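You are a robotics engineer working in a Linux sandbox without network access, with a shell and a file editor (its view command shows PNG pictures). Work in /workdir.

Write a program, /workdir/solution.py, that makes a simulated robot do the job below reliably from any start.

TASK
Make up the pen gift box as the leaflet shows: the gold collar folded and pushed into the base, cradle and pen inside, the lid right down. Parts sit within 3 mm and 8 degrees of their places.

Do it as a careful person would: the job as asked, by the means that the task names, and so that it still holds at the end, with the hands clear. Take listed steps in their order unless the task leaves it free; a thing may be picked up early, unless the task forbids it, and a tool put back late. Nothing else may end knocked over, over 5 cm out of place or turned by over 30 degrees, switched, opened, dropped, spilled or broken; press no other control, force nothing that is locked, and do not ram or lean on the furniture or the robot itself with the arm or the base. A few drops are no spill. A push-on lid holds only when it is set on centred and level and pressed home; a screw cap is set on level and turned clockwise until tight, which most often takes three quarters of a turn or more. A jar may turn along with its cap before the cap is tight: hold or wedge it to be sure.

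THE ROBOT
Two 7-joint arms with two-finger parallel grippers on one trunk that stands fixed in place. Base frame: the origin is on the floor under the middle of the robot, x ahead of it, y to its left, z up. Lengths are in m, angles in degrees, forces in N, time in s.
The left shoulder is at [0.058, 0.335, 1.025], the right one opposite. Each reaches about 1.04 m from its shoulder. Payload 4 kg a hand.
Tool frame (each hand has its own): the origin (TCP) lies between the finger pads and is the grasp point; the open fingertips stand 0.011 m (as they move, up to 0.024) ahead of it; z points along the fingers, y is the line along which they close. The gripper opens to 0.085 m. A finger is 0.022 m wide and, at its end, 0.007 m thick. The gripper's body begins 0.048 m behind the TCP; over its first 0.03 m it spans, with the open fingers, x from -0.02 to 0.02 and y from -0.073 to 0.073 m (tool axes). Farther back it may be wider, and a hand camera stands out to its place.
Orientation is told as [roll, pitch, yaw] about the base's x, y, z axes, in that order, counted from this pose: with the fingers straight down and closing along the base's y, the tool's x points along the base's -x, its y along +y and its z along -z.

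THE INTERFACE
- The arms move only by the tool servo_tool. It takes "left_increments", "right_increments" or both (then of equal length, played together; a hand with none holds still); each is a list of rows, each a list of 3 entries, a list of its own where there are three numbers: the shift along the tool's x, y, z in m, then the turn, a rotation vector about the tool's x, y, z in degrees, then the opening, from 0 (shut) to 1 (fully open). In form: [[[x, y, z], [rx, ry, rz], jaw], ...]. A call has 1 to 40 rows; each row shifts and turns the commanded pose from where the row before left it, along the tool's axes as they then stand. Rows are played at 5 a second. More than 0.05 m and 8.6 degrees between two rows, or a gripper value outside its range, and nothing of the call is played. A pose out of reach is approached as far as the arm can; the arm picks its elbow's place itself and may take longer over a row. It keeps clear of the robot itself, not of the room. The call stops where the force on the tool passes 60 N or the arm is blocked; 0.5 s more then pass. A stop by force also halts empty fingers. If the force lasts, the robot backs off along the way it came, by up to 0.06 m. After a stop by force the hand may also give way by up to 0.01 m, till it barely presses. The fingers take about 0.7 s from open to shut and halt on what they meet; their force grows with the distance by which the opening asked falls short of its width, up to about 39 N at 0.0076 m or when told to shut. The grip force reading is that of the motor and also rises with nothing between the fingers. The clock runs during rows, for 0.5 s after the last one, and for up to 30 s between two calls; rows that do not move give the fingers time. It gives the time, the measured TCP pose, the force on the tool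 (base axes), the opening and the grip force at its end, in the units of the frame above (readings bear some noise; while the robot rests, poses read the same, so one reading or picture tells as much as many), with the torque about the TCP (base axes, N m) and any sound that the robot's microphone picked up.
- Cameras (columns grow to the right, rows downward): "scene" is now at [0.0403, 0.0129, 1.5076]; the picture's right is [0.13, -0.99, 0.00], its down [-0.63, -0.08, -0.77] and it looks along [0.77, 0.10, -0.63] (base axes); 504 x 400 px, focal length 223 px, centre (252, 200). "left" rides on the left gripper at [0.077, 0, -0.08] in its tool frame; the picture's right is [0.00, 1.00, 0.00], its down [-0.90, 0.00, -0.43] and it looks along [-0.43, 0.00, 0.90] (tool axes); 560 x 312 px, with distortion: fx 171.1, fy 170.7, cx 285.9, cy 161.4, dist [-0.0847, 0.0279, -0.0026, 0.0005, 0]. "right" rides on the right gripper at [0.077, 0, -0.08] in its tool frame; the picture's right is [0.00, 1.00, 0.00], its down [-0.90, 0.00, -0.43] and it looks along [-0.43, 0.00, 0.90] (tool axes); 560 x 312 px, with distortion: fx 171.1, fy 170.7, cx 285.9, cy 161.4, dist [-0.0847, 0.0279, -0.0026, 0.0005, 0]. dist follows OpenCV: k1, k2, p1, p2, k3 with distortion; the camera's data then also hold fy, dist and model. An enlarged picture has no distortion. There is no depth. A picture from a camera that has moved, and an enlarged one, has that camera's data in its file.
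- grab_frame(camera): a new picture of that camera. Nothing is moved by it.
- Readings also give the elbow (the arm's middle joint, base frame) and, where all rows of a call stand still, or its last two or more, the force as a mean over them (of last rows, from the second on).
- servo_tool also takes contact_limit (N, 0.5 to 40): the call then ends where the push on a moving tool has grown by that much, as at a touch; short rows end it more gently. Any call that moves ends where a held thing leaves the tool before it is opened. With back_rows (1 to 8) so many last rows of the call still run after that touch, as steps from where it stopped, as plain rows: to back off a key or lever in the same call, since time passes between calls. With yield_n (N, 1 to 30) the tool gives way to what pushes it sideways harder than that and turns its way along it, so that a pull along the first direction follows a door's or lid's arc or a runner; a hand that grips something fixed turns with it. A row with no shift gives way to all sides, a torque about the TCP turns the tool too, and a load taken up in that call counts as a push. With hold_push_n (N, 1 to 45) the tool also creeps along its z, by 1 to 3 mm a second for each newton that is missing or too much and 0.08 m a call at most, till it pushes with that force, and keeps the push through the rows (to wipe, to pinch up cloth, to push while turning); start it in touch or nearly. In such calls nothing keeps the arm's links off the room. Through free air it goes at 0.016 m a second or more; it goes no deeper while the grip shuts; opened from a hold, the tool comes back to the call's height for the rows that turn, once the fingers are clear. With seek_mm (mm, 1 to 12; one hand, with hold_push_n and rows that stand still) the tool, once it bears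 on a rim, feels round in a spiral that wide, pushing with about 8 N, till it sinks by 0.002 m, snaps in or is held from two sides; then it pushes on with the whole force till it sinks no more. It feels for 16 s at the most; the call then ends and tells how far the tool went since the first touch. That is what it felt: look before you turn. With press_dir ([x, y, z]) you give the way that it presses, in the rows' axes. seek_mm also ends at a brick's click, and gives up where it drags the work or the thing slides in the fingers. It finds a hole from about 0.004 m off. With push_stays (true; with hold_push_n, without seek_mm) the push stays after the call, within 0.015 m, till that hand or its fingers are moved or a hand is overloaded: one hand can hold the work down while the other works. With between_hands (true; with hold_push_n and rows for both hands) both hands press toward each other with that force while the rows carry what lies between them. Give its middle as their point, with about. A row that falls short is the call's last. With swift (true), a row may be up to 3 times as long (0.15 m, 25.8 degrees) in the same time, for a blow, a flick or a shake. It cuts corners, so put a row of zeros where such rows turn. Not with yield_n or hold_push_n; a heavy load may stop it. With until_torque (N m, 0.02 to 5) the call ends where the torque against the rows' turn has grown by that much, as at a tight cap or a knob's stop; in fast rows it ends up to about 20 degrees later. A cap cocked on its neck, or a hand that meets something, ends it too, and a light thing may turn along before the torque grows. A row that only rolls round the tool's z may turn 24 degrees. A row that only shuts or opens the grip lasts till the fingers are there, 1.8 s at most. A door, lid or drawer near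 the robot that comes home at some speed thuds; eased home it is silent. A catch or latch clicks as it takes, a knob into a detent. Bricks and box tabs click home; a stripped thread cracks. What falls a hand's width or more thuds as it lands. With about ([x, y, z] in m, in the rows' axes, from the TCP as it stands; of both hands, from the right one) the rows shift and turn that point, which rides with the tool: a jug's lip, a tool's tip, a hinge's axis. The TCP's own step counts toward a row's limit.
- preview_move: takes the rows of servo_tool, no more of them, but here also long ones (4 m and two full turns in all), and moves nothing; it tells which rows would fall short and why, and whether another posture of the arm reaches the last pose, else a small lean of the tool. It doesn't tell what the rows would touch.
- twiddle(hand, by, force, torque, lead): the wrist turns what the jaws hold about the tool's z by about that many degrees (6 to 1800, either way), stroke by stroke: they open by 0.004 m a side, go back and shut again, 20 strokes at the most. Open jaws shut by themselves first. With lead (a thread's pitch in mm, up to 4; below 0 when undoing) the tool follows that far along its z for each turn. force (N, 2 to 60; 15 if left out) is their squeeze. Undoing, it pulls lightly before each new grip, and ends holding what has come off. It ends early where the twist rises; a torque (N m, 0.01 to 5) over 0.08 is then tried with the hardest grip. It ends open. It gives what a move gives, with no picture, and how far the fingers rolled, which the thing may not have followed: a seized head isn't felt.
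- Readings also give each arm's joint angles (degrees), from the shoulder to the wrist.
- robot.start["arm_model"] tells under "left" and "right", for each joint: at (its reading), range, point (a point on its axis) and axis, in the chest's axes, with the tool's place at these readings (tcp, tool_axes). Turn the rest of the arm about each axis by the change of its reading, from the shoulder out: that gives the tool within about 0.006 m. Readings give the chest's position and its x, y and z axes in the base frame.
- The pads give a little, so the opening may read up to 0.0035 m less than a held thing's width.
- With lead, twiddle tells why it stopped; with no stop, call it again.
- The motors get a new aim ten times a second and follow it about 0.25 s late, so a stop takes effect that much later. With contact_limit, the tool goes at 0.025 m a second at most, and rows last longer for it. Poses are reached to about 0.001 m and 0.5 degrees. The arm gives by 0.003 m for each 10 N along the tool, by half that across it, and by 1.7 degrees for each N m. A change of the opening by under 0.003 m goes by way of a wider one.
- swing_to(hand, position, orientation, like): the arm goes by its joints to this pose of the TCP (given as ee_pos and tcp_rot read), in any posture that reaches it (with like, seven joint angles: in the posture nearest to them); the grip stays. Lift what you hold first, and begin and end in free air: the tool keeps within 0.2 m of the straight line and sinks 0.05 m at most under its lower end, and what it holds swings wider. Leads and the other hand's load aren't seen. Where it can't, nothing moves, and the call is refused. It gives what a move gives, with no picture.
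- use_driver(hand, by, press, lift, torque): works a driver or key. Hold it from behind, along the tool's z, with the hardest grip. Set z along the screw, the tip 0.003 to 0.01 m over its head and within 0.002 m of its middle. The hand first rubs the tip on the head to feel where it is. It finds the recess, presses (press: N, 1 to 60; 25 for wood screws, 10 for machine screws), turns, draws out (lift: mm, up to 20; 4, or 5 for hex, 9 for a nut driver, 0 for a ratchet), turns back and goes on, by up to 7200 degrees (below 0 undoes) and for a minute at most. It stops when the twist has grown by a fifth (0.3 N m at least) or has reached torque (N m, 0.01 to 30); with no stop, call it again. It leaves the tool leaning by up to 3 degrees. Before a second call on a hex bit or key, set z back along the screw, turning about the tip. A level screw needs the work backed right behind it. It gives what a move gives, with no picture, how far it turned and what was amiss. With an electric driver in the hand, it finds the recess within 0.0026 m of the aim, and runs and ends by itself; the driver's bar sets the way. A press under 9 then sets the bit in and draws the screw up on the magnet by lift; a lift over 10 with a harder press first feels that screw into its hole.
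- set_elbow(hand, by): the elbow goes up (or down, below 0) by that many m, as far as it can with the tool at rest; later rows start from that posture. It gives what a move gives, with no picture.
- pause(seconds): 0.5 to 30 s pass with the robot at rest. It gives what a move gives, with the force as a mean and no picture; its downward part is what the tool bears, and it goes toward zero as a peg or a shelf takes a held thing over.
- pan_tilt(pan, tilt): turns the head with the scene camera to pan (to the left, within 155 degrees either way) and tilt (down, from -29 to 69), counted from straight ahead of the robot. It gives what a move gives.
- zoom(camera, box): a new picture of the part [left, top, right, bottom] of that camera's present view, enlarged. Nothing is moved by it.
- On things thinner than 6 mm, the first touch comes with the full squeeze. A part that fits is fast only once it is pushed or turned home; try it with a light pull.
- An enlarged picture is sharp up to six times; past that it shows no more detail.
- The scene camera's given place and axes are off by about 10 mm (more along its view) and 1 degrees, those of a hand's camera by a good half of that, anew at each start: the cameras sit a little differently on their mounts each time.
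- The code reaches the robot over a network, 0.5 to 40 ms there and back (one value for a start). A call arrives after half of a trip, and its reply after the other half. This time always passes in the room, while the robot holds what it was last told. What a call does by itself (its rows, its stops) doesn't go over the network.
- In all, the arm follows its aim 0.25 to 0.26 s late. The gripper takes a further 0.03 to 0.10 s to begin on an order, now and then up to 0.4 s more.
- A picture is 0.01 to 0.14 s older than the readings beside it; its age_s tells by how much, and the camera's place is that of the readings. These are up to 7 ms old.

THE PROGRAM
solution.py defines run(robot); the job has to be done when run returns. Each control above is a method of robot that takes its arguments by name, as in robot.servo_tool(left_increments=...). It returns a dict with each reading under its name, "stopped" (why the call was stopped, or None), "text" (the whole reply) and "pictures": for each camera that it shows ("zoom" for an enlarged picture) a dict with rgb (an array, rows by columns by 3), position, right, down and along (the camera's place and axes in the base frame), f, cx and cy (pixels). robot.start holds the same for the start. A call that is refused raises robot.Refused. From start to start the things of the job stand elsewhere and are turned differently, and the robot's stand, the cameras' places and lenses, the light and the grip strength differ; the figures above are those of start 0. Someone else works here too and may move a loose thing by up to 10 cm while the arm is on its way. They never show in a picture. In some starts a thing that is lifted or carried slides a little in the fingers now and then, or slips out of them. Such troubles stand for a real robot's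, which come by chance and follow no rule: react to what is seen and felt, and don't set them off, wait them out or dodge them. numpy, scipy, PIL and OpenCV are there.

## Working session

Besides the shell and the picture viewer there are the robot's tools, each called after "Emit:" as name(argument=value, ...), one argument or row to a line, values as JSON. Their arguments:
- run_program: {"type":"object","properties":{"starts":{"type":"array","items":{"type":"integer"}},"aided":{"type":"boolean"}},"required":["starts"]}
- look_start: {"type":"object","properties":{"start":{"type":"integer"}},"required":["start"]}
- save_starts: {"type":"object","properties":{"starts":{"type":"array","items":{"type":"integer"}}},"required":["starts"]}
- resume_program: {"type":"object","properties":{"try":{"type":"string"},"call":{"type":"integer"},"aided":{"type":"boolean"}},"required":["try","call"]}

Start 0 reads:
clock: 0.0
left_ee_pos: [0.4904, 0.234, 0.9887]
left_tcp_rot: [0.0, 0.0, 0.0]
left_ft_force: [0.0, -0.3, -0.3]
left_torque: [-0.02, -0.02, 0.0]
left_width: 0.0852
left_gripper_force: 0.1
left_joint angles: [-22.5, 30.8, -54.9, 90.2, 26.0, 72.7, 143.6]
left_elbow: [0.2541, 0.4159, 1.3873]
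right_ee_pos: [0.4375, -0.1416, 1.0603]
right_tcp_rot: [0.1, 0.0, -0.1]
right_ft_force: [-0.2, 0.3, -0.6]
right_torque: [0.05, 0.01, 0.0]
right_width: 0.0851
right_gripper_force: 0.0
right_joint angles: [-1.5, 19.9, -39.6, 84.4, 12.7, 80.1, 141.3]
right_elbow: [0.1996, -0.3386, 1.4228]
chest position: [-0.0, 0.0, 1.025]
chest axes: [[1.0, -0.0004, 0.0], [0.0004, 1.0, 0.0], [0.0, 0.0, 1.0]]
head pan, tilt: [7.6, 39.3]
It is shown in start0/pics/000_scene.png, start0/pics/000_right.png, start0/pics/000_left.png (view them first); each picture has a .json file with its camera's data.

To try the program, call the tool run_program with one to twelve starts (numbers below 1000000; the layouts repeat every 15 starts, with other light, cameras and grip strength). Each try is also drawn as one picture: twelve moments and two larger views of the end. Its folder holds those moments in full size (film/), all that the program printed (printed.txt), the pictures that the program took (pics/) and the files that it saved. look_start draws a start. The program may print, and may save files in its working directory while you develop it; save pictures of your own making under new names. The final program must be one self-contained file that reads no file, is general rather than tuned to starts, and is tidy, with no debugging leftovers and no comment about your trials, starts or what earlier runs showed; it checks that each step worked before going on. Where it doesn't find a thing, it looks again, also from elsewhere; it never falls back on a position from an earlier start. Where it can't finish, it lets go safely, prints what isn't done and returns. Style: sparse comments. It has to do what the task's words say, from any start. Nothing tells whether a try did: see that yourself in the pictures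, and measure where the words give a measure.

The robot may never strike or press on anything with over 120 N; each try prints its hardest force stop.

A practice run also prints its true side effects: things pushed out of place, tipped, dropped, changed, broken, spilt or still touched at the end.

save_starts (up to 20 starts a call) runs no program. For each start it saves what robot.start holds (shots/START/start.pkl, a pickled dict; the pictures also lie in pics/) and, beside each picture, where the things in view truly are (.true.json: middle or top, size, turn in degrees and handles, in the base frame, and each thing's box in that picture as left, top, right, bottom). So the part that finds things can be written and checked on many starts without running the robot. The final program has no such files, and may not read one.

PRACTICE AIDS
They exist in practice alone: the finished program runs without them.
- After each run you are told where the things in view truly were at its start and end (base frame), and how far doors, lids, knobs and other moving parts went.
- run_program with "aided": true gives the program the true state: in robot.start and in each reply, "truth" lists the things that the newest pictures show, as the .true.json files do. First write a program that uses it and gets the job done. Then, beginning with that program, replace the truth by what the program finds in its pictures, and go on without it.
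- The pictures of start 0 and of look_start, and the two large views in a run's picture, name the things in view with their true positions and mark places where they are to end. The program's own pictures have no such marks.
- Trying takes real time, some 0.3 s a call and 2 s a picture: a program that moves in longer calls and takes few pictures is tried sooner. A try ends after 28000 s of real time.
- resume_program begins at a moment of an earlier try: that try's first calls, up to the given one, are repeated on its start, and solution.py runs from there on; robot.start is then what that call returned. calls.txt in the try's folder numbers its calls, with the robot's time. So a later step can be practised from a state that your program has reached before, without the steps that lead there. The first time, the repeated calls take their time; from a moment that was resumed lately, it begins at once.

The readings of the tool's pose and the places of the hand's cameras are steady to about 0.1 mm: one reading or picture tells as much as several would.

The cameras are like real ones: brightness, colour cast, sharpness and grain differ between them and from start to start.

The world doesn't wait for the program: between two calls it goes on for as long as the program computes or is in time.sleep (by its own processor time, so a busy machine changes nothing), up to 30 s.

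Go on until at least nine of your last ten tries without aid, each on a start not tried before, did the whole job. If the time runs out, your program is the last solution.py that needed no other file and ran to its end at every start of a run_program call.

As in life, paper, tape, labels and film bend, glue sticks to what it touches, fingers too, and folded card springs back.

```bash
cd /workdir; ls -laR . | head -50; cat start0/pics/*.json; nproc; free -g; python3 -c "import cv2, numpy, scipy; print(cv2.__version__, numpy.__version__, scipy.__version__)"
```

```text
.:
total 16
drwxr-xr-x  4 agent agent 4096 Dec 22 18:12 .
drwxr-xr-x 22 root  root  4096 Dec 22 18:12 ..
drwxr-xr-x  2 agent agent 4096 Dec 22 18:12 pics
drwxr-xr-x  3 agent agent 4096 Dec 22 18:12 start0

./pics:
total 8
drwxr-xr-x 2 agent agent 4096 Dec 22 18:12 .
drwxr-xr-x 4 agent agent 4096 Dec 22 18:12 ..

./start0:
total 12
drwxr-xr-x 3 agent agent 4096 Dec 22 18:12 .
drwxr-xr-x 4 agent agent 4096 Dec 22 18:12 ..
drwxr-xr-x 2 agent agent 4096 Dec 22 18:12 pics

./start0/pics:
total 708
drwxr-xr-x 2 agent agent   4096 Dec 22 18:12 .
drwxr-xr-x 3 agent agent   4096 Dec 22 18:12 ..
-rw-r--r-- 1 agent agent    272 Jan  1  1970 000_left.json
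-rw-r--r-- 1 agent agent 221036 Jan  1  1970 000_left.png
-rw-r--r-- 1 agent agent    275 Jan  1  1970 000_right.json
-rw-r--r-- 1 agent agent 217392 Jan  1  1970 000_right.png
-rw-r--r-- 1 agent agent    198 Jan  1  1970 000_scene.json
-rw-r--r-- 1 agent agent 260770 Jan  1  1970 000_scene.png
{"position": [0.413, 0.2344, 1.0681], "right": [0.0002, 1.0, -0.0009], "down": [0.9023, 0.0002, 0.431], "along": [0.431, -0.0009, -0.9023], "f": 171.1, "cx": 285.9, "cy": 161.4, "fy": 170.7, "dist": [-0.0847, 0.0279, -0.0026, 0.0005, 0], "model": "radial", "age_s": 0.044}{"position": [0.3608, -0.1415, 1.1409], "right": [0.0006, 1.0, -0.0001], "down": [0.902, -0.0004, 0.4318], "along": [0.4318, -0.0003, -0.902], "f": 171.1, "cx": 285.9, "cy": 161.4, "fy": 170.7, "dist": [-0.0847, 0.0279, -0.0026, 0.0005, 0], "model": "radial", "age_s": 0.043}{"position": [0.0403, 0.0129, 1.5076], "right": [0.1322, -0.9912, 0.0], "down": [-0.6282, -0.0838, -0.7735], "along": [0.7667, 0.1022, -0.6338], "f": 223.0, "cx": 252.0, "cy": 200.0, "age_s": 0.017}2
               total        used        free      shared  buff/cache   available
Mem:               3           0           3           0           0           3
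Swap:              0           0           0
4.12.0 2.3.5 1.16.1
```

View /workdir/start0/pics/000_scene.png

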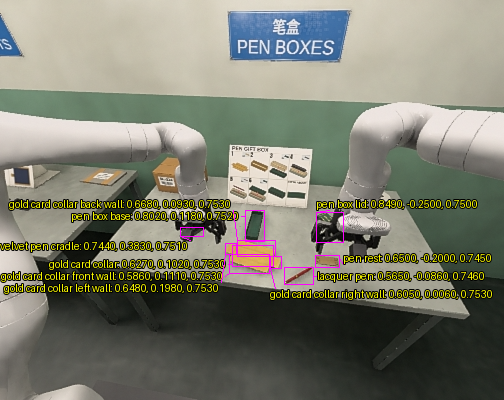

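View /workdir/start0/pics/000_right.png

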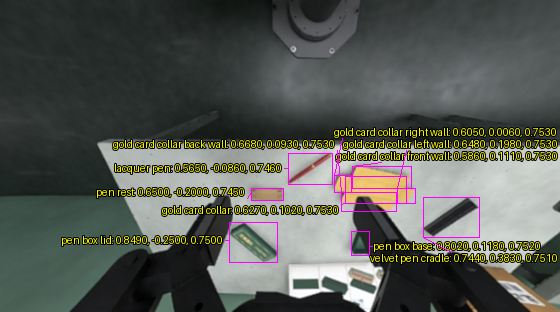

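View /workdir/start0/pics/000_left.png

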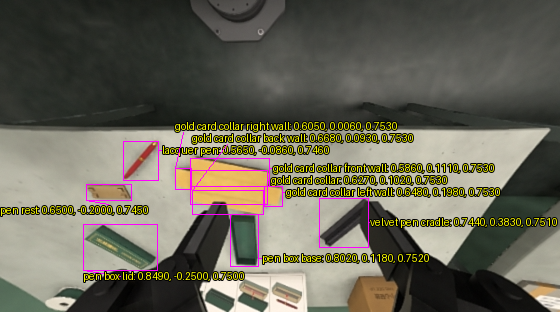

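Emit:
save_starts(
  starts=[0,1,2,3,4,5,6,7,8,9,10,11,12,13,14],
)

```text
shots/0: start.pkl, pics/000_scene.true.json, pics/000_right.true.json, pics/000_left.true.json
shots/1: start.pkl, pics/000_scene.true.json, pics/000_right.true.json, pics/000_left.true.json
shots/2: start.pkl, pics/000_scene.true.json, pics/000_right.true.json, pics/000_left.true.json
shots/3: start.pkl, pics/000_scene.true.json, pics/000_right.true.json, pics/000_left.true.json
shots/4: start.pkl, pics/000_scene.true.json, pics/000_right.true.json, pics/000_left.true.json
shots/5: start.pkl, pics/000_scene.true.json, pics/000_right.true.json, pics/000_left.true.json
shots/6: start.pkl, pics/000_scene.true.json, pics/000_right.true.json, pics/000_left.true.json
shots/7: start.pkl, pics/000_scene.true.json, pics/000_right.true.json, pics/000_left.true.json
shots/8: start.pkl, pics/000_scene.true.json, pics/000_right.true.json, pics/000_left.true.json
shots/9: start.pkl, pics/000_scene.true.json, pics/000_right.true.json, pics/000_left.true.json
shots/10: start.pkl, pics/000_scene.true.json, pics/000_right.true.json, pics/000_left.true.json
shots/11: start.pkl, pics/000_scene.true.json, pics/000_right.true.json, pics/000_left.true.json
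shots/12: start.pkl, pics/000_scene.true.json, pics/000_right.true.json, pics/000_left.true.json
shots/13: start.pkl, pics/000_scene.true.json, pics/000_right.true.json, pics/000_left.true.json
shots/14: start.pkl, pics/000_scene.true.json, pics/000_right.true.json, pics/000_left.true.json
```

```bash
cd /workdir; cat > solution.py <<'EOF'
import pickle, json
def run(robot):
    print({k: (v if k!='pictures' else list(v)) for k,v in robot.start.items()})
    print([m for m in dir(robot) if not m.startswith('_')])
    r = robot.zoom(camera='scene', box=[222,138,318,212])
    print(r['text'])
    r = robot.zoom(camera='scene', box=[226,142,274,180])
    r = robot.zoom(camera='scene', box=[266,142,314,180])
    r = robot.zoom(camera='scene', box=[226,172,274,210])
    r = robot.zoom(camera='scene', box=[266,172,314,210])
    r = robot.zoom(camera='scene', box=[215,200,305,280])
    r = robot.zoom(camera='left', box=[170,150,290,270])
    r = robot.zoom(camera='left', box=[75,135,175,275])
    r = robot.zoom(camera='left', box=[300,190,380,260])
    print({k: (v if k!='pictures' else {a:{c:(d if c!='rgb' else d.shape) for c,d in b.items()} for a,b in v.items()}) for k,v in r.items()})
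EOF
```

```text
(no output)
```

Emit:
run_program(
  starts=[0],
  aided=true,
)

```text
start 0: the program ran to its end; ended at 0 s after 9 calls; force stops 0; side effects: none; picture: runs/002_start0/film.png
truly, at the start (base frame, m): pen box base middle [0.802, 0.118, 0.752], turned 177.0 degrees; gold card collar middle [0.627, 0.102, 0.753], turned -102.0 degrees; velvet pen cradle middle [0.744, 0.383, 0.751], turned 143.0 degrees; lacquer pen middle [0.565, -0.086, 0.746], turned 129.0 degrees; pen box lid middle [0.849, -0.25, 0.75], turned 36.0 degrees; gold card collar front wall middle [0.586, 0.111, 0.753], turned to -0.0 degrees (shut 90.0, open 0.0); gold card collar left wall middle [0.648, 0.198, 0.753], turned to -0.0 degrees (shut 90.0, open 0.0); gold card collar back wall middle [0.668, 0.093, 0.753], turned to -0.0 degrees (shut 90.0, open 0.0); gold card collar right wall middle [0.605, 0.006, 0.753], turned to -0.0 degrees (shut 90.0, open 0.0); pen rest middle [0.65, -0.2, 0.745], turned -90.0 degrees
truly, at the end (base frame, m): pen box base middle [0.802, 0.118, 0.752], turned 177.0 degrees; gold card collar middle [0.627, 0.102, 0.753], turned -102.0 degrees; velvet pen cradle middle [0.744, 0.383, 0.751], turned 143.0 degrees; lacquer pen middle [0.565, -0.086, 0.746], turned 129.0 degrees; pen box lid middle [0.849, -0.25, 0.75], turned 36.0 degrees; gold card collar front wall middle [0.586, 0.111, 0.753], turned to -0.0 degrees (shut 90.0, open 0.0); gold card collar left wall middle [0.648, 0.198, 0.753], turned to -0.0 degrees (shut 90.0, open 0.0); gold card collar back wall middle [0.668, 0.093, 0.753], turned to -0.0 degrees (shut 90.0, open 0.0); gold card collar right wall middle [0.605, 0.006, 0.753],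 turned to -0.0 degrees (shut 90.0, open 0.0); pen rest middle [0.65, -0.2, 0.745], turned -90.0 degrees
truly, parts that move: gold card collar front wall turns from 90 (shut) to 0 (open) degrees: -0 at the start, -0 to -0 on the way, -0 at the end; gold card collar left wall turns from 90 (shut) to 0 (open) degrees: -0 at the start, -0 to -0 on the way, -0 at the end; gold card collar back wall turns from 90 (shut) to 0 (open) degrees: -0 at the start, -0 to -0 on the way, -0 at the end; gold card collar right wall turns from 90 (shut) to 0 (open) degrees: -0 at the start, -0 to -0 on the way, -0 at the end
.6242, 0.7812, 0.0003], [-0.0009, -0.0011, 1.0]], 'slides': [False, False, False, False, False, False, False], 'tcp': [0.4376, -0.1414, 0.0355], 'tool_axes': [[-1.0, 0.0008, -0.0009], [0.0008, 1.0, 0.0011], [0.0009, 0.0011, -1.0]]}}}
['Refused', 'start']
5.25 times; it has an f, cx and cy of its own
{'stopped': None, 'text': '4.13 times; it has an f, cx and cy of its own', '4.13 times; it has an f, cx and cy of its own': '', 'truth': [{'name': 'pen box base', 'centre': [0.802, 0.118, 0.752], 'size': [0.172, 0.058, 0.024], 'yaw': 177.0, 'tilt': 0, 'foot_top_z': [0.74, 0.764]}, {'name': 'gold card collar', 'centre': [0.627, 0.102, 0.753], 'size': [0.164, 0.05, 0.002], 'yaw': -102.0, 'tilt': 0, 'foot_top_z': [0.752, 0.753]}, {'name': 'velvet pen cradle', 'centre': [0.744, 0.383, 0.751], 'size': [0.161, 0.047, 0.022], 'yaw': 143.0, 'tilt': 0, 'foot_top_z': [0.74, 0.762]}, {'name': 'lacquer pen', 'centre': [0.565, -0.086, 0.746], 'size': [0.138, 0.012, 0.012], 'yaw': 129.0, 'tilt': 0, 'foot_top_z': [0.74, 0.752]}, {'name': 'pen box lid', 'centre': [0.849, -0.25, 0.75], 'size': [0.172, 0.058, 0.02], 'yaw': 36.0, 'tilt': 0, 'foot_top_z': [0.74, 0.76]}, {'name': 'gold card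 collar front wall', 'centre': [0.586, 0.111, 0.753], 'handles': [[0.579, 0.112, 0.753]], 'moves': 'turns', 'axis': [0.22, 0.98, 0.0], 'pivot': [0.602, 0.107, 0.753], 'now': -0.0, 'shut_open': [90.0, 0.0]}, {'name': 'gold card collar left wall', 'centre': [0.648, 0.198, 0.753], 'handles': [[0.65, 0.205, 0.753]], 'moves': 'turns', 'axis': [0.98, -0.22, 0.0], 'pivot': [0.645, 0.182, 0.753], 'now': -0.0, 'shut_open': [90.0, 0.0]}, {'name': 'gold card collar back wall', 'centre': [0.668, 0.093, 0.753], 'handles': [[0.674, 0.091, 0.753]], 'moves': 'turns', 'axis': [-0.22, -0.98, 0.0], 'pivot': [0.651, 0.096, 0.753], 'now': -0.0, 'shut_open': [90.0, 0.0]}, {'name': 'gold card collar right wall', 'centre': [0.605, 0.006, 0.753], 'handles': [[0.604, -0.001, 0.753]], 'moves': 'turns', 'axis': [-0.98, 0.22, 0.0], 'pivot': [0.609, 0.022, 0.753], 'now': -0.0, 'shut_open': [90.0, 0.0]}, {'name': 'pen rest', 'centre': [0.65, -0.2, 0.745], 'size': [0.09, 0.04, 0.01], 'yaw': -90.0, 'tilt': 0, 'foot_top_z': [0.74, 0.749]}], 'pictures': {'zoom': {'position': array([0.4129, 0.2346, 1.0681]), 'right': array([-3.e-04,  1.e+00, -9.e-04]), 'down': array([9.024e-01, 7.000e-04, 4.309e-01]), 'along': array([ 4.309e-01, -7.000e-04, -9.024e-01]), 'f': 707.2, 'cx': 46.4, 'cy': -118.9, 'age_s': 0.046, 'rgb': (312, 560, 3)}}}
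```

```bash
cd /workdir; ls -R runs | head -60; cat runs/002_start0/calls.txt; head -c 5000 runs/002_start0/printed.txt
```

```text
runs:
002_start0

runs/002_start0:
calls.txt
film
film.png
pics
printed.txt
solution.py

runs/002_start0/film:
00_0s.png
01_0s.png
02_0s.png
03_0s.png
04_0s.png
05_0s.png
06_0s.png
07_0s.png
08_0s.png
09_0s.png
10_0s.png
11_0s.png

runs/002_start0/pics:
000_left.json
000_left.png
000_right.json
000_right.png
000_scene.json
000_scene.png
001_zoom.json
001_zoom.png
002_zoom.json
002_zoom.png
003_zoom.json
003_zoom.png
004_zoom.json
004_zoom.png
005_zoom.json
005_zoom.png
006_zoom.json
006_zoom.png
007_zoom.json
007_zoom.png
008_zoom.json
008_zoom.png
009_zoom.json
009_zoom.png
1 0.0 s zoom
2 0.1 s zoom
3 0.1 s zoom
4 0.2 s zoom
5 0.2 s zoom
6 0.2 s zoom
7 0.3 s zoom
8 0.3 s zoom
9 0.4 s zoom
{'stopped': None, 'text': 'clock: 0.0\nleft_ee_pos: [0.4904, 0.234, 0.9887]\nleft_tcp_rot: [0.0, 0.0, 0.0]\nleft_ft_force: [0.0, -0.3, -0.3]\nleft_torque: [-0.02, -0.02, 0.0]\nleft_width: 0.0852\nleft_gripper_force: 0.1\nleft_joint angles: [-22.5, 30.8, -54.9, 90.2, 26.0, 72.7, 143.6]\nleft_elbow: [0.2541, 0.4159, 1.3873]\nright_ee_pos: [0.4375, -0.1416, 1.0603]\nright_tcp_rot: [0.1, 0.0, -0.1]\nright_ft_force: [-0.2, 0.3, -0.6]\nright_torque: [0.05, 0.01, 0.0]\nright_width: 0.0851\nright_gripper_force: 0.0\nright_joint angles: [-1.5, 19.9, -39.6, 84.4, 12.7, 80.1, 141.3]\nright_elbow: [0.1996, -0.3386, 1.4228]\nchest position: [-0.0, 0.0, 1.025]\nchest axes: [[1.0, -0.0004, 0.0], [0.0004, 1.0, 0.0], [0.0, 0.0, 1.0]]\nhead pan, tilt: [7.6, 39.3]', 'clock': 0.0, 'left_ee_pos': [0.4904, 0.234, 0.9887], 'left_tcp_rot': [0.0, 0.0, 0.0], 'left_ft_force': [0.0, -0.3, -0.3], 'left_torque': [-0.02, -0.02, 0.0], 'left_width': 0.0852, 'left_gripper_force': 0.1, 'left_joint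 angles': [-22.5, 30.8, -54.9, 90.2, 26.0, 72.7, 143.6], 'left_elbow': [0.2541, 0.4159, 1.3873], 'right_ee_pos': [0.4375, -0.1416, 1.0603], 'right_tcp_rot': [0.1, 0.0, -0.1], 'right_ft_force': [-0.2, 0.3, -0.6], 'right_torque': [0.05, 0.01, 0.0], 'right_width': 0.0851, 'right_gripper_force': 0.0, 'right_joint angles': [-1.5, 19.9, -39.6, 84.4, 12.7, 80.1, 141.3], 'right_elbow': [0.1996, -0.3386, 1.4228], 'chest position': [-0.0, 0.0, 1.025], 'chest axes': [[1.0, -0.0004, 0.0], [0.0004, 1.0, 0.0], [0.0, 0.0, 1.0]], 'head pan, tilt': [7.6, 39.3], 'truth': [{'name': 'pen box base', 'centre': [0.802, 0.118, 0.752], 'size': [0.172, 0.058, 0.024], 'yaw': 177.0, 'tilt': 0, 'foot_top_z': [0.74, 0.764]}, {'name': 'gold card collar', 'centre': [0.627, 0.102, 0.753], 'size': [0.164, 0.05, 0.002], 'yaw': -102.0, 'tilt': 0, 'foot_top_z': [0.752, 0.753]}, {'name': 'velvet pen cradle', 'centre': [0.744, 0.383, 0.751], 'size': [0.161, 0.047, 0.022], 'yaw': 143.0, 'tilt': 0, 'foot_top_z': [0.74, 0.762]}, {'name': 'lacquer pen', 'centre': [0.565, -0.086, 0.746], 'size': [0.138, 0.012, 0.012], 'yaw': 129.0, 'tilt': 0, 'foot_top_z': [0.74, 0.752]}, {'name': 'pen box lid', 'centre': [0.849, -0.25, 0.75], 'size': [0.172, 0.058, 0.02], 'yaw': 36.0, 'tilt': 0, 'foot_top_z': [0.74, 0.76]}, {'name': 'gold card collar front wall', 'centre': [0.586, 0.111, 0.753], 'handles': [[0.579, 0.112, 0.753]], 'moves': 'turns', 'axis': [0.22, 0.98, 0.0], 'pivot': [0.602, 0.107, 0.753], 'now': -0.0, 'shut_open': [90.0, 0.0]}, {'name': 'gold card collar left wall', 'centre': [0.648, 0.198, 0.753], 'handles': [[0.65, 0.205, 0.753]], 'moves': 'turns', 'axis': [0.98, -0.22, 0.0], 'pivot': [0.645, 0.182, 0.753], 'now': -0.0, 'shut_open': [90.0, 0.0]}, {'name': 'gold card collar back wall', 'centre': [0.668, 0.093,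 0.753], 'handles': [[0.674, 0.091, 0.753]], 'moves': 'turns', 'axis': [-0.22, -0.98, 0.0], 'pivot': [0.651, 0.096, 0.753], 'now': -0.0, 'shut_open': [90.0, 0.0]}, {'name': 'gold card collar right wall', 'centre': [0.605, 0.006, 0.753], 'handles': [[0.604, -0.001, 0.753]], 'moves': 'turns', 'axis': [-0.98, 0.22, 0.0], 'pivot': [0.609, 0.022, 0.753], 'now': -0.0, 'shut_open': [90.0, 0.0]}, {'name': 'pen rest', 'centre': [0.65, -0.2, 0.745], 'size': [0.09, 0.04, 0.01], 'yaw': -90.0, 'tilt': 0, 'foot_top_z': [0.74, 0.749]}], 'pictures': ['scene', 'right', 'left'], 'arm_model': {'left': {'at': [-22.49, 30.79, -54.87, 90.21, 26.01, 72.67, 143.56], 'range': [[-175.0, 175.0], [-126.0, 126.0], [-175.0, 175.0], [2.0, 145.0], [-175.0, 175.0], [-117.0, 117.0], [-175.0, 175.0]], 'point': [[0.06, 0.33, -0.1284], [0.0579, 0.335, 0.0], [0.155, 0.3821, 0.1807], [0.2518, 0.4182, 0.3641], [0.4091, 0.2948, 0.3047], [0.4903, 0.2346, 0.2732], [0.4903, 0.2344, 0.1057]], 'axis': [[0.0, 0.0, -1.0], [-0.3826, 0.9239, 0.0], [0.473, 0.1958, 0.859], [0.429, 0.8004, -0.4187], [0.7679, -0.5672, -0.2977], [0.5942, 0.8043, 0.0], [0.0002, -0.0001, -1.0]], 'slides': [False, False, False, False, False, False, False], 'tcp': [0.4903, 0.2344, -0.0363], 'tool_axes': [[-1.0, 0.0003, -0.0002], [0.0003, 1.0, -0.0001], [0.0002, -0.0001, -1.0]]}, 'right': {'at': [-1.48, 19.91, -39.64, 84.44, 12.72, 80.14, 141.33], 'range': [[-175.0, 175.0], [-126.0, 126.0], [-175.0, 175.0], [2.0, 145.0], [-175.0, 175.0], [-117.0, 117.0], [-175.0, 175.0]], 'point': [[0.06, -0.33, -0.1284], [0.0599, -0.3354, 0.0], [0.1313, -0.3436, 0.1978], [0.1993, -0.3405, 0.397], [0.356, -0.2072, 0.363], [0.4375, -0.1419, 0.345], [0.4375, -0.1416, 0.1775]], 'axis': [[0.0, 0.0, 1.0], [0.0259, 0.9997, 0.0], [-0.3405, 0.0088, -0.9402], [-0.5796, 0.7854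, 0.2173], [-0.7699, -0.6152, 0.17], [-0.6242, 0.7812, 0.0003], [-0.0009, -0.0011, 1.0]], 'slides': [False, False, False, False, False, False, False], 'tcp': [0.4376, -0.1414, 0.0355], 'tool_axes': [[-1.0, 0.0008, -0.0009], [0.0008, 1.0, 0.0011], [0.0009, 0.0011, -1.0]]}}}
['Refused', 'start']
5.25 times; it has an f, cx and cy of its own
{'stopped': None, 'text': '4.13 times; it has an f, cx and cy of its own', '4
```

View /workdir/runs/002_start0/pics/001_zoom.png

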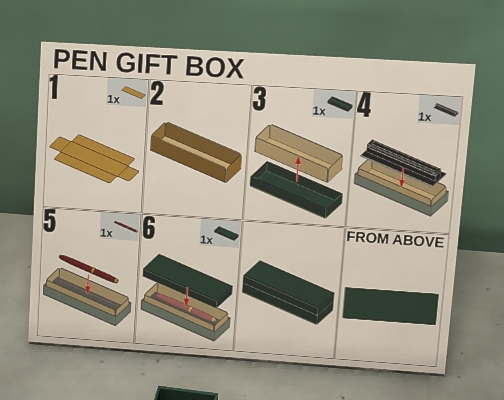

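View /workdir/runs/002_start0/pics/007_zoom.png

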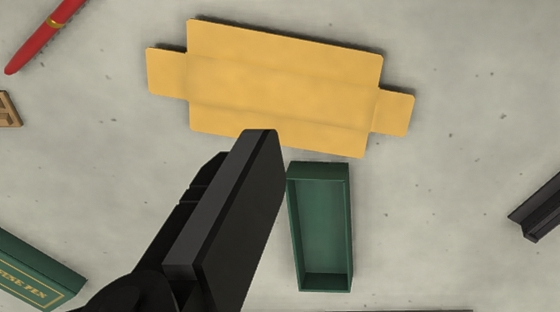

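View /workdir/runs/002_start0/film.png

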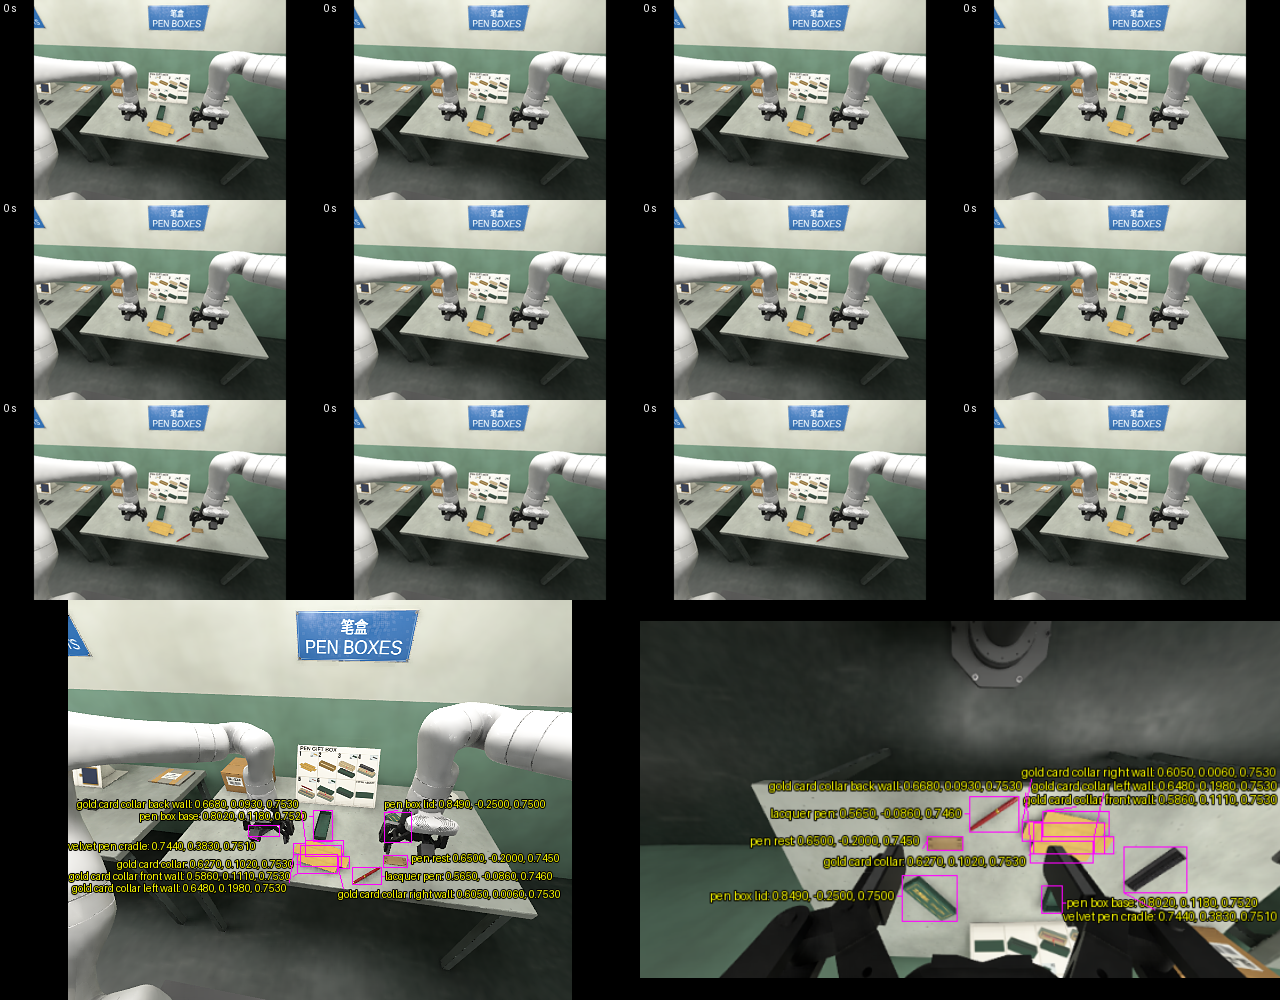

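```bash
cd /workdir; cat > tile.py <<'EOF'
import sys, cv2, numpy as np
def tile(files, out, cols=2, scale=1.0, label=True):
    ims=[cv2.imread(f) if isinstance(f,str) else f for f in files]
    h=max(i.shape[0] for i in ims); w=max(i.shape[1] for i in ims)
    rows=(len(ims)+cols-1)//cols
    T=np.zeros((rows*h,cols*w,3),np.uint8)
    for k,i in enumerate(ims):
        i=i.copy()
        if label and isinstance(files[k],str): cv2.putText(i,'/'.join(files[k].split('/')[-3::2]),(3,12),0,0.4,(0,255,255),1)
        T[k//cols*h:k//cols*h+i.shape[0],k%cols*w:k%cols*w+i.shape[1]]=i
    if scale!=1: T=cv2.resize(T,None,fx=scale,fy=scale,interpolation=cv2.INTER_AREA if scale<1 else cv2.INTER_CUBIC)
    cv2.imwrite(out,T)
if __name__=='__main__':
    tile(sys.argv[4:],sys.argv[1],int(sys.argv[2]),float(sys.argv[3]))
EOF
python3 tile.py /tmp/a.png 2 1 runs/002_start0/pics/00[2-5]_zoom.png; python3 tile.py /tmp/b.png 2 1 runs/002_start0/pics/00[689]_zoom.png
python3 - <<'EOF'
import json,glob,pickle
for s in range(15):
    d={}
    for c in ['scene','left','right']:
        t=json.load(open(f'/workdir/shots/{s}/pics/000_{c}.true.json'))
        if s==0 and c=='scene': print(t)
        for o in (t if isinstance(t,list) else t['things']): d[o['name']]=o
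    st=pickle.load(open(f'/workdir/shots/{s}/start.pkl','rb'))
    print(s, st['left_ee_pos'], st['right_ee_pos'], st['head pan, tilt'], st['chest position'])
    for n,o in d.items():
        if 'wall' not in n: print('   ',n,o['centre'],o.get('size'),o.get('yaw'),o.get('tilt'),o.get('foot_top_z'))
EOF
```

```text
{'time_s': 0.0, 'things': [{'name': 'pen box base', 'centre': [0.802, 0.118, 0.752], 'size': [0.172, 0.058, 0.024], 'yaw': 177.0, 'tilt': 0, 'foot_top_z': [0.74, 0.764], 'box': [245, 210, 264, 241]}, {'name': 'gold card collar', 'centre': [0.627, 0.102, 0.753], 'size': [0.164, 0.05, 0.002], 'yaw': -102.0, 'tilt': 0, 'foot_top_z': [0.752, 0.753], 'box': [232, 245, 273, 266]}, {'name': 'velvet pen cradle', 'centre': [0.744, 0.383, 0.751], 'size': [0.161, 0.047, 0.022], 'yaw': 143.0, 'tilt': 0, 'foot_top_z': [0.74, 0.762], 'box': [180, 227, 203, 236]}, {'name': 'lacquer pen', 'centre': [0.565, -0.086, 0.746], 'size': [0.138, 0.012, 0.012], 'yaw': 129.0, 'tilt': 0, 'foot_top_z': [0.74, 0.752], 'box': [284, 267, 313, 284]}, {'name': 'pen box lid', 'centre': [0.849, -0.25, 0.75], 'size': [0.172, 0.058, 0.02], 'yaw': 36.0, 'tilt': 0, 'foot_top_z': [0.74, 0.76], 'box': [316, 212, 343, 242]}, {'name': 'gold card collar front wall', 'centre': [0.586, 0.111, 0.753], 'handles': [[0.579, 0.112, 0.753]], 'moves': 'turns', 'axis': [0.22, 0.98, 0.0], 'pivot': [0.602, 0.107, 0.753], 'now': -0.0, 'shut_open': [90.0, 0.0], 'box': [229, 254, 269, 273]}, {'name': 'gold card collar left wall', 'centre': [0.648, 0.198, 0.753], 'handles': [[0.65, 0.205, 0.753]], 'moves': 'turns', 'axis': [0.98, -0.22, 0.0], 'pivot': [0.645, 0.182, 0.753], 'now': -0.0, 'shut_open': [90.0, 0.0], 'box': [225, 243, 236, 254]}, {'name': 'gold card collar back wall', 'centre': [0.668, 0.093, 0.753], 'handles':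 [[0.674, 0.091, 0.753]], 'moves': 'turns', 'axis': [-0.22, -0.98, 0.0], 'pivot': [0.651, 0.096, 0.753], 'now': -0.0, 'shut_open': [90.0, 0.0], 'box': [237, 240, 275, 256]}, {'name': 'gold card collar right wall', 'centre': [0.605, 0.006, 0.753], 'handles': [[0.604, -0.001, 0.753]], 'moves': 'turns', 'axis': [-0.98, 0.22, 0.0], 'pivot': [0.609, 0.022, 0.753], 'now': -0.0, 'shut_open': [90.0, 0.0], 'box': [270, 256, 281, 268]}, {'name': 'pen rest', 'centre': [0.65, -0.2, 0.745], 'size': [0.09, 0.04, 0.01], 'yaw': -90.0, 'tilt': 0, 'foot_top_z': [0.74, 0.749], 'box': [315, 255, 339, 267]}]}
0 [0.4904, 0.234, 0.9887] [0.4375, -0.1416, 1.0603] [7.6, 39.3] [-0.0, 0.0, 1.025]
    pen box base [0.802, 0.118, 0.752] [0.172, 0.058, 0.024] 177.0 0 [0.74, 0.764]
    gold card collar [0.627, 0.102, 0.753] [0.164, 0.05, 0.002] -102.0 0 [0.752, 0.753]
    velvet pen cradle [0.744, 0.383, 0.751] [0.161, 0.047, 0.022] 143.0 0 [0.74, 0.762]
    lacquer pen [0.565, -0.086, 0.746] [0.138, 0.012, 0.012] 129.0 0 [0.74, 0.752]
    pen box lid [0.849, -0.25, 0.75] [0.172, 0.058, 0.02] 36.0 0 [0.74, 0.76]
    pen rest [0.65, -0.2, 0.745] [0.09, 0.04, 0.01] -90.0 0 [0.74, 0.749]
1 [0.489, 0.2371, 1.0374] [0.5189, -0.1617, 1.0234] [4.0, 37.1] [-0.0001, 0.0001, 1.0249]
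    pen box base [0.817, 0.106, 0.752] [0.172, 0.058, 0.024] 122.0 0 [0.74, 0.764]
    gold card collar [0.658, 0.16, 0.753] [0.164, 0.05, 0.002] -80.0 0 [0.752, 0.753]
    velvet pen cradle [0.771, 0.315, 0.751] [0.161, 0.047, 0.022] -175.0 0 [0.74, 0.762]
    lacquer pen [0.764, -0.237, 0.746] [0.138, 0.012, 0.012] -12.0 0 [0.74, 0.752]
    pen box lid [0.715, -0.032, 0.75] [0.172, 0.058, 0.02] 177.0 0 [0.74, 0.76]
    pen rest [0.65, -0.2, 0.745] [0.09, 0.04, 0.01] -90.0 0 [0.74, 0.749]
2 [0.4867, 0.2419, 1.0589] [0.4506, -0.0913, 1.0765] [1.0, 47.0] [-0.0001, -0.0001, 1.0247]
    pen box base [0.856, 0.149, 0.752] [0.172, 0.058, 0.024] 171.0 0 [0.74, 0.764]
    gold card collar [0.664, 0.11, 0.753] [0.164, 0.05, 0.002] -88.0 0 [0.752, 0.753]
    velvet pen cradle [0.762, 0.315, 0.751] [0.161, 0.047, 0.022] -126.0 0 [0.74, 0.762]
    lacquer pen [0.657, -0.12, 0.746] [0.138, 0.012, 0.012] -118.0 0 [0.74, 0.752]
    pen box lid [0.848, -0.008, 0.75] [0.172, 0.058, 0.02] 45.0 0 [0.74, 0.76]
    pen rest [0.7, -0.15, 0.745] [0.09, 0.04, 0.01] -90.0 0 [0.74, 0.749]
3 [0.4287, 0.166, 1.0628] [0.4728, -0.2682, 1.0541] [-5.5, 50.4] [0.0001, 0.0, 1.0248]
    pen box base [0.832, 0.013, 0.752] [0.172, 0.058, 0.024] 120.0 0 [0.74, 0.764]
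    gold card collar [0.684, -0.04, 0.753] [0.164, 0.05, 0.002] -106.0 0 [0.752, 0.753]
    velvet pen cradle [0.768, 0.297, 0.751] [0.161, 0.047, 0.022] 122.0 0 [0.74, 0.762]
    lacquer pen [0.568, -0.2, 0.751] [0.138, 0.012, 0.012] -85.0 0 [0.745, 0.757]
    pen box lid [0.787, -0.297, 0.75] [0.172, 0.058, 0.02] 130.0 0 [0.74, 0.76]
    pen rest [0.568, -0.2, 0.745] [0.09, 0.04, 0.01] -85.0 0 [0.74, 0.749]
4 [0.5341, 0.3288, 0.9799] [0.5165, -0.1686, 0.9784] [5.7, 47.4] [0.0002, 0.0001, 1.0249]
    pen box base [0.816, 0.15, 0.752] [0.172, 0.058, 0.024] -13.0 0 [0.74, 0.764]
    gold card collar [0.65, 0.148, 0.753] [0.164, 0.05, 0.002] -86.0 0 [0.752, 0.753]
    velvet pen cradle [0.737, 0.35, 0.751] [0.161, 0.047, 0.022] -135.0 0 [0.74, 0.762]
    lacquer pen [0.628, -0.245, 0.746] [0.138, 0.012, 0.012] -38.0 84 [0.739, 0.753]
    pen box lid [0.781, -0.044, 0.75] [0.172, 0.058, 0.02] 50.0 0 [0.74, 0.76]
    pen rest [0.63, -0.132, 0.745] [0.09, 0.04, 0.01] -104.0 0 [0.74, 0.749]
5 [0.4915, 0.2317, 1.0008] [0.5062, -0.1974, 1.0503] [-1.1, 42.9] [-0.0, 0.0001, 1.0246]
    pen box base [0.812, 0.073, 0.752] [0.172, 0.058, 0.024] -173.0 0 [0.74, 0.764]
    gold card collar [0.641, 0.072, 0.753] [0.164, 0.05, 0.002] -89.0 0 [0.752, 0.753]
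    velvet pen cradle [0.723, 0.323, 0.751] [0.161, 0.047, 0.022] -127.0 0 [0.74, 0.762]
    lacquer pen [0.542, -0.189, 0.746] [0.138, 0.012, 0.012] 88.0 170 [0.739, 0.753]
    pen box lid [0.835, -0.244, 0.75] [0.172, 0.058, 0.02] 94.0 0 [0.74, 0.76]
    pen rest [0.618, -0.127, 0.745] [0.09, 0.04, 0.01] -78.0 0 [0.74, 0.749]
6 [0.5338, 0.4516, 1.0447] [0.5316, -0.1126, 1.0049] [9.9, 46.8] [0.0, 0.0002, 1.0248]
    pen box base [0.826, 0.268, 0.752] [0.172, 0.058, 0.024] -91.0 0 [0.74, 0.764]
    gold card collar [0.607, 0.186, 0.753] [0.164, 0.05, 0.002] -80.0 0 [0.752, 0.753]
    velvet pen cradle [0.702, 0.377, 0.751] [0.161, 0.047, 0.022] -85.0 0 [0.74, 0.762]
    lacquer pen [0.584, -0.06, 0.746] [0.138, 0.012, 0.012] -105.0 0 [0.74, 0.752]
    pen box lid [0.726, 0.076, 0.75] [0.172, 0.058, 0.02] -84.0 0 [0.74, 0.76]
    pen rest [0.65, -0.1, 0.745] [0.09, 0.04, 0.01] -90.0 0 [0.74, 0.749]
7 [0.4437, 0.1202, 1.0722] [0.4668, -0.2784, 1.0412] [-3.7, 44.6] [0.0002, 0.0001, 1.0248]
    pen box base [0.783, 0.039, 0.752] [0.172, 0.058, 0.024] -86.0 0 [0.74, 0.764]
    gold card collar [0.637, -0.064, 0.753] [0.164, 0.05, 0.002] -80.0 0 [0.752, 0.753]
    velvet pen cradle [0.756, 0.229, 0.751] [0.161, 0.047, 0.022] -119.0 0 [0.74, 0.762]
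    lacquer pen [0.594, -0.321, 0.749] [0.138, 0.012, 0.012] -17.0 126 [0.736, 0.763]
    pen box lid [0.843, -0.19, 0.75] [0.172, 0.058, 0.02] -99.0 0 [0.74, 0.76]
    pen rest [0.634, -0.32, 0.745] [0.09, 0.04, 0.01] -82.0 0 [0.74, 0.749]
8 [0.5319, 0.1104, 0.9845] [0.5646, -0.4572, 0.9915] [-17.8, 41.2] [0.0001, -0.0001, 1.0248]
    pen box base [0.752, -0.098, 0.752] [0.172, 0.058, 0.024] -95.0 0 [0.74, 0.764]
    gold card collar [0.636, -0.107, 0.753] [0.164, 0.05, 0.002] -99.0 0 [0.752, 0.753]
    velvet pen cradle [0.67, 0.209, 0.751] [0.161, 0.047, 0.022] -86.0 0 [0.74, 0.762]
    lacquer pen [0.71, -0.32, 0.746] [0.138, 0.012, 0.012] 76.0 0 [0.74, 0.752]
    pen box lid [0.821, -0.39, 0.75] [0.172, 0.058, 0.02] 94.0 0 [0.74, 0.76]
    pen rest [0.65, -0.3, 0.745] [0.09, 0.04, 0.01] -90.0 0 [0.74, 0.749]
9 [0.4779, 0.2586, 1.0051] [0.5041, -0.2029, 1.0214] [12.5, 47.0] [-0.0001, 0.0002, 1.0247]
    pen box base [0.82, -0.001, 0.752] [0.172, 0.058, 0.024] 59.0 0 [0.74, 0.764]
    gold card collar [0.665, 0.096, 0.753] [0.164, 0.05, 0.002] -103.0 0 [0.752, 0.753]
    velvet pen cradle [0.786, 0.313, 0.751] [0.161, 0.047, 0.022] 30.0 0 [0.74, 0.762]
    lacquer pen [0.609, -0.125, 0.75] [0.138, 0.012, 0.012] -170.0 13 [0.737, 0.764]
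    pen box lid [0.781, -0.239, 0.75] [0.172, 0.058, 0.02] 72.0 0 [0.74, 0.76]
    pen rest [0.635, -0.108, 0.745] [0.09, 0.04, 0.01] -91.0 0 [0.74, 0.749]
10 [0.4924, 0.2296, 1.0349] [0.4923, -0.2313, 1.0648] [-6.9, 47.7] [-0.0, 0.0001, 1.0249]
    pen box base [0.839, 0.035, 0.752] [0.172, 0.058, 0.024] 93.0 0 [0.74, 0.764]
    gold card collar [0.667, 0.004, 0.753] [0.164, 0.05, 0.002] -80.0 0 [0.752, 0.753]
    velvet pen cradle [0.628, 0.212, 0.751] [0.161, 0.047, 0.022] 38.0 0 [0.74, 0.762]
    lacquer pen [0.608, -0.293, 0.746] [0.138, 0.012, 0.012] -47.0 0 [0.74, 0.752]
    pen box lid [0.788, -0.258, 0.75] [0.172, 0.058, 0.02] 150.0 0 [0.74, 0.76]
    pen rest [0.65, -0.2, 0.745] [0.09, 0.04, 0.01] -90.0 0 [0.74, 0.749]
11 [0.5054, 0.371, 0.9817] [0.5124, -0.1807, 0.9802] [21.7, 39.6] [0.0, -0.0001, 1.0247]
    pen box base [0.81, 0.165, 0.752] [0.172, 0.058, 0.024] 12.0 0 [0.74, 0.764]
    gold card collar [0.626, 0.116, 0.753] [0.164, 0.05, 0.002] -110.0 0 [0.752, 0.753]
    velvet pen cradle [0.741, 0.269, 0.751] [0.161, 0.047, 0.022] -179.0 0 [0.74, 0.762]
    lacquer pen [0.623, -0.018, 0.746] [0.138, 0.012, 0.012] 10.0 0 [0.74, 0.752]
    pen box lid [0.759, -0.014, 0.75] [0.172, 0.058, 0.02] 76.0 0 [0.74, 0.76]
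    pen rest [0.65, -0.15, 0.745] [0.09, 0.04, 0.01] -90.0 0 [0.74, 0.749]
12 [0.5221, 0.151, 0.9846] [0.4771, -0.26, 1.0094] [9.4, 38.0] [0.0001, 0.0, 1.0249]
    pen box base [0.816, -0.023, 0.752] [0.172, 0.058, 0.024] 159.0 0 [0.74, 0.764]
    gold card collar [0.604, 0.068, 0.753] [0.164, 0.05, 0.002] -83.0 0 [0.752, 0.753]
    velvet pen cradle [0.82, 0.154, 0.751] [0.161, 0.047, 0.022] -38.0 0 [0.74, 0.762]
    lacquer pen [0.592, -0.17, 0.749] [0.138, 0.012, 0.012] 154.0 13 [0.737, 0.762]
    pen box lid [0.758, -0.244, 0.75] [0.172, 0.058, 0.02] -67.0 0 [0.74, 0.76]
    pen rest [0.629, -0.181, 0.745] [0.09, 0.04, 0.01] -102.0 0 [0.74, 0.749]
13 [0.4925, 0.2304, 1.0076] [0.5121, -0.1815, 1.0064] [-0.1, 43.8] [0.0002, -0.0002, 1.0248]
    pen box base [0.833, 0.131, 0.752] [0.172, 0.058, 0.024] -118.0 0 [0.74, 0.764]
    gold card collar [0.613, 0.1, 0.753] [0.164, 0.05, 0.002] -70.0 0 [0.752, 0.753]
    velvet pen cradle [0.68, 0.367, 0.751] [0.161, 0.047, 0.022] 81.0 0 [0.74, 0.762]
    lacquer pen [0.578, -0.132, 0.746] [0.138, 0.012, 0.012] -141.0 0 [0.74, 0.752]
    pen box lid [0.784, -0.208, 0.75] [0.172, 0.058, 0.02] -95.0 0 [0.74, 0.76]
    pen rest [0.65, -0.15, 0.745] [0.09, 0.04, 0.01] -90.0 0 [0.74, 0.749]
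14 [0.5198, 0.1578, 1.0372] [0.5436, -0.3129, 0.979] [2.9, 49.0] [0.0, 0.0002, 1.0248]
    pen box base [0.801, -0.074, 0.752] [0.172, 0.058, 0.024] 57.0 0 [0.74, 0.764]
    gold card collar [0.603, -0.003, 0.753] [0.164, 0.05, 0.002] -103.0 0 [0.752, 0.753]
    velvet pen cradle [0.758, 0.21, 0.751] [0.161, 0.047, 0.022] 52.0 0 [0.74, 0.762]
    lacquer pen [0.592, -0.154, 0.746] [0.138, 0.012, 0.012] 13.0 0 [0.74, 0.752]
    pen box lid [0.872, -0.271, 0.75] [0.172, 0.058, 0.02] 23.0 0 [0.74, 0.76]
    pen rest [0.65, -0.25, 0.745] [0.09, 0.04, 0.01] -90.0 0 [0.74, 0.749]
```

View /tmp/a.png

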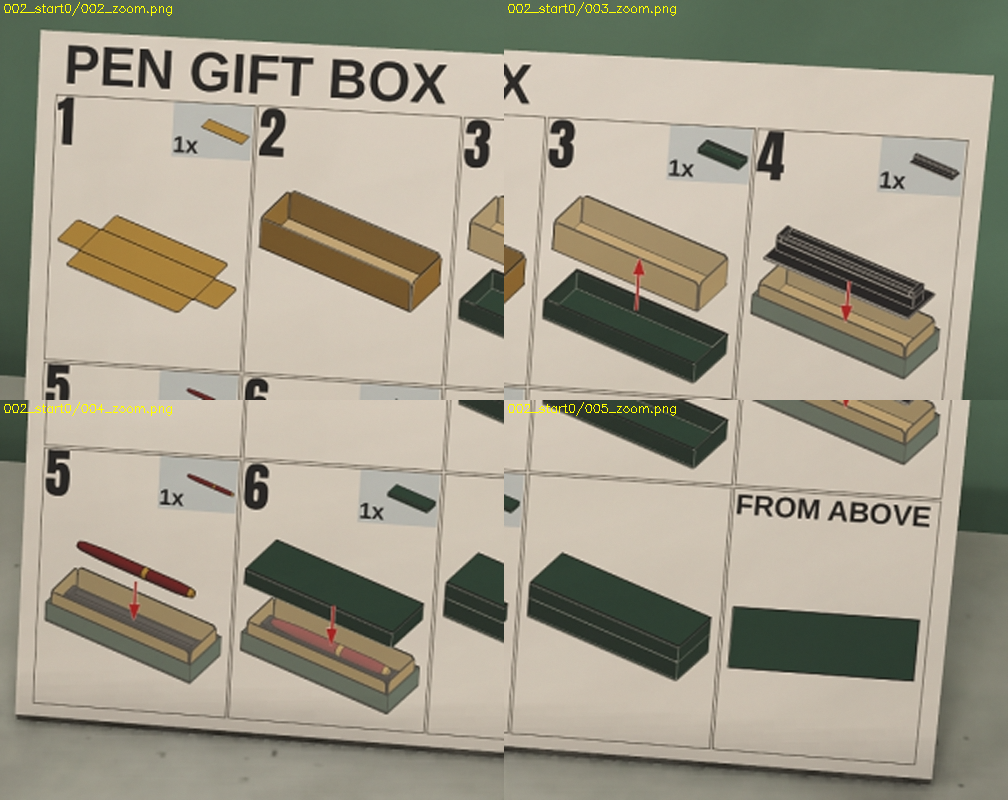

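View /tmp/b.png

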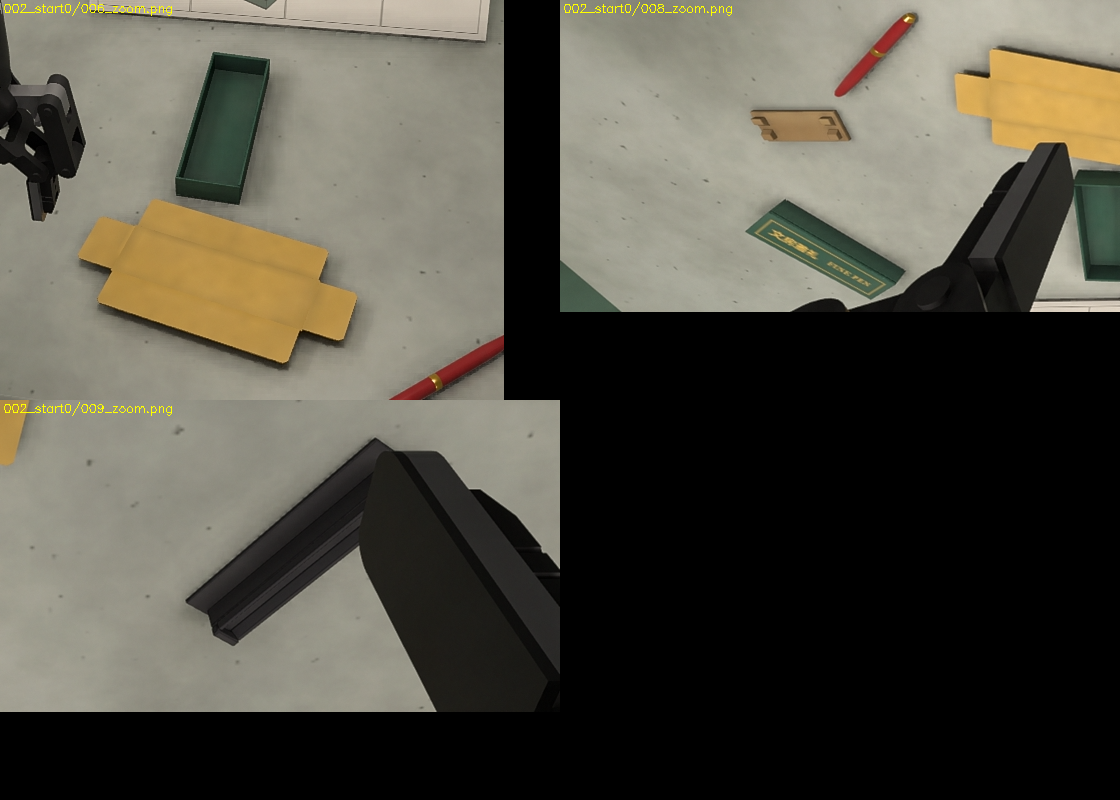

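```bash
cd /workdir; python3 - <<'EOF'
from tile import tile
import cv2
ims=[cv2.resize(cv2.imread(f'shots/{s}/pics/000_scene.png')[100:340,90:420],None,fx=1.3,fy=1.3) for s in range(15)]
tile(ims,'/tmp/a.png',4)
tile([f'shots/{s}/pics/000_left.png' for s in range(12)],'/tmp/b.png',3)
EOF
```

```text
(no output)
```

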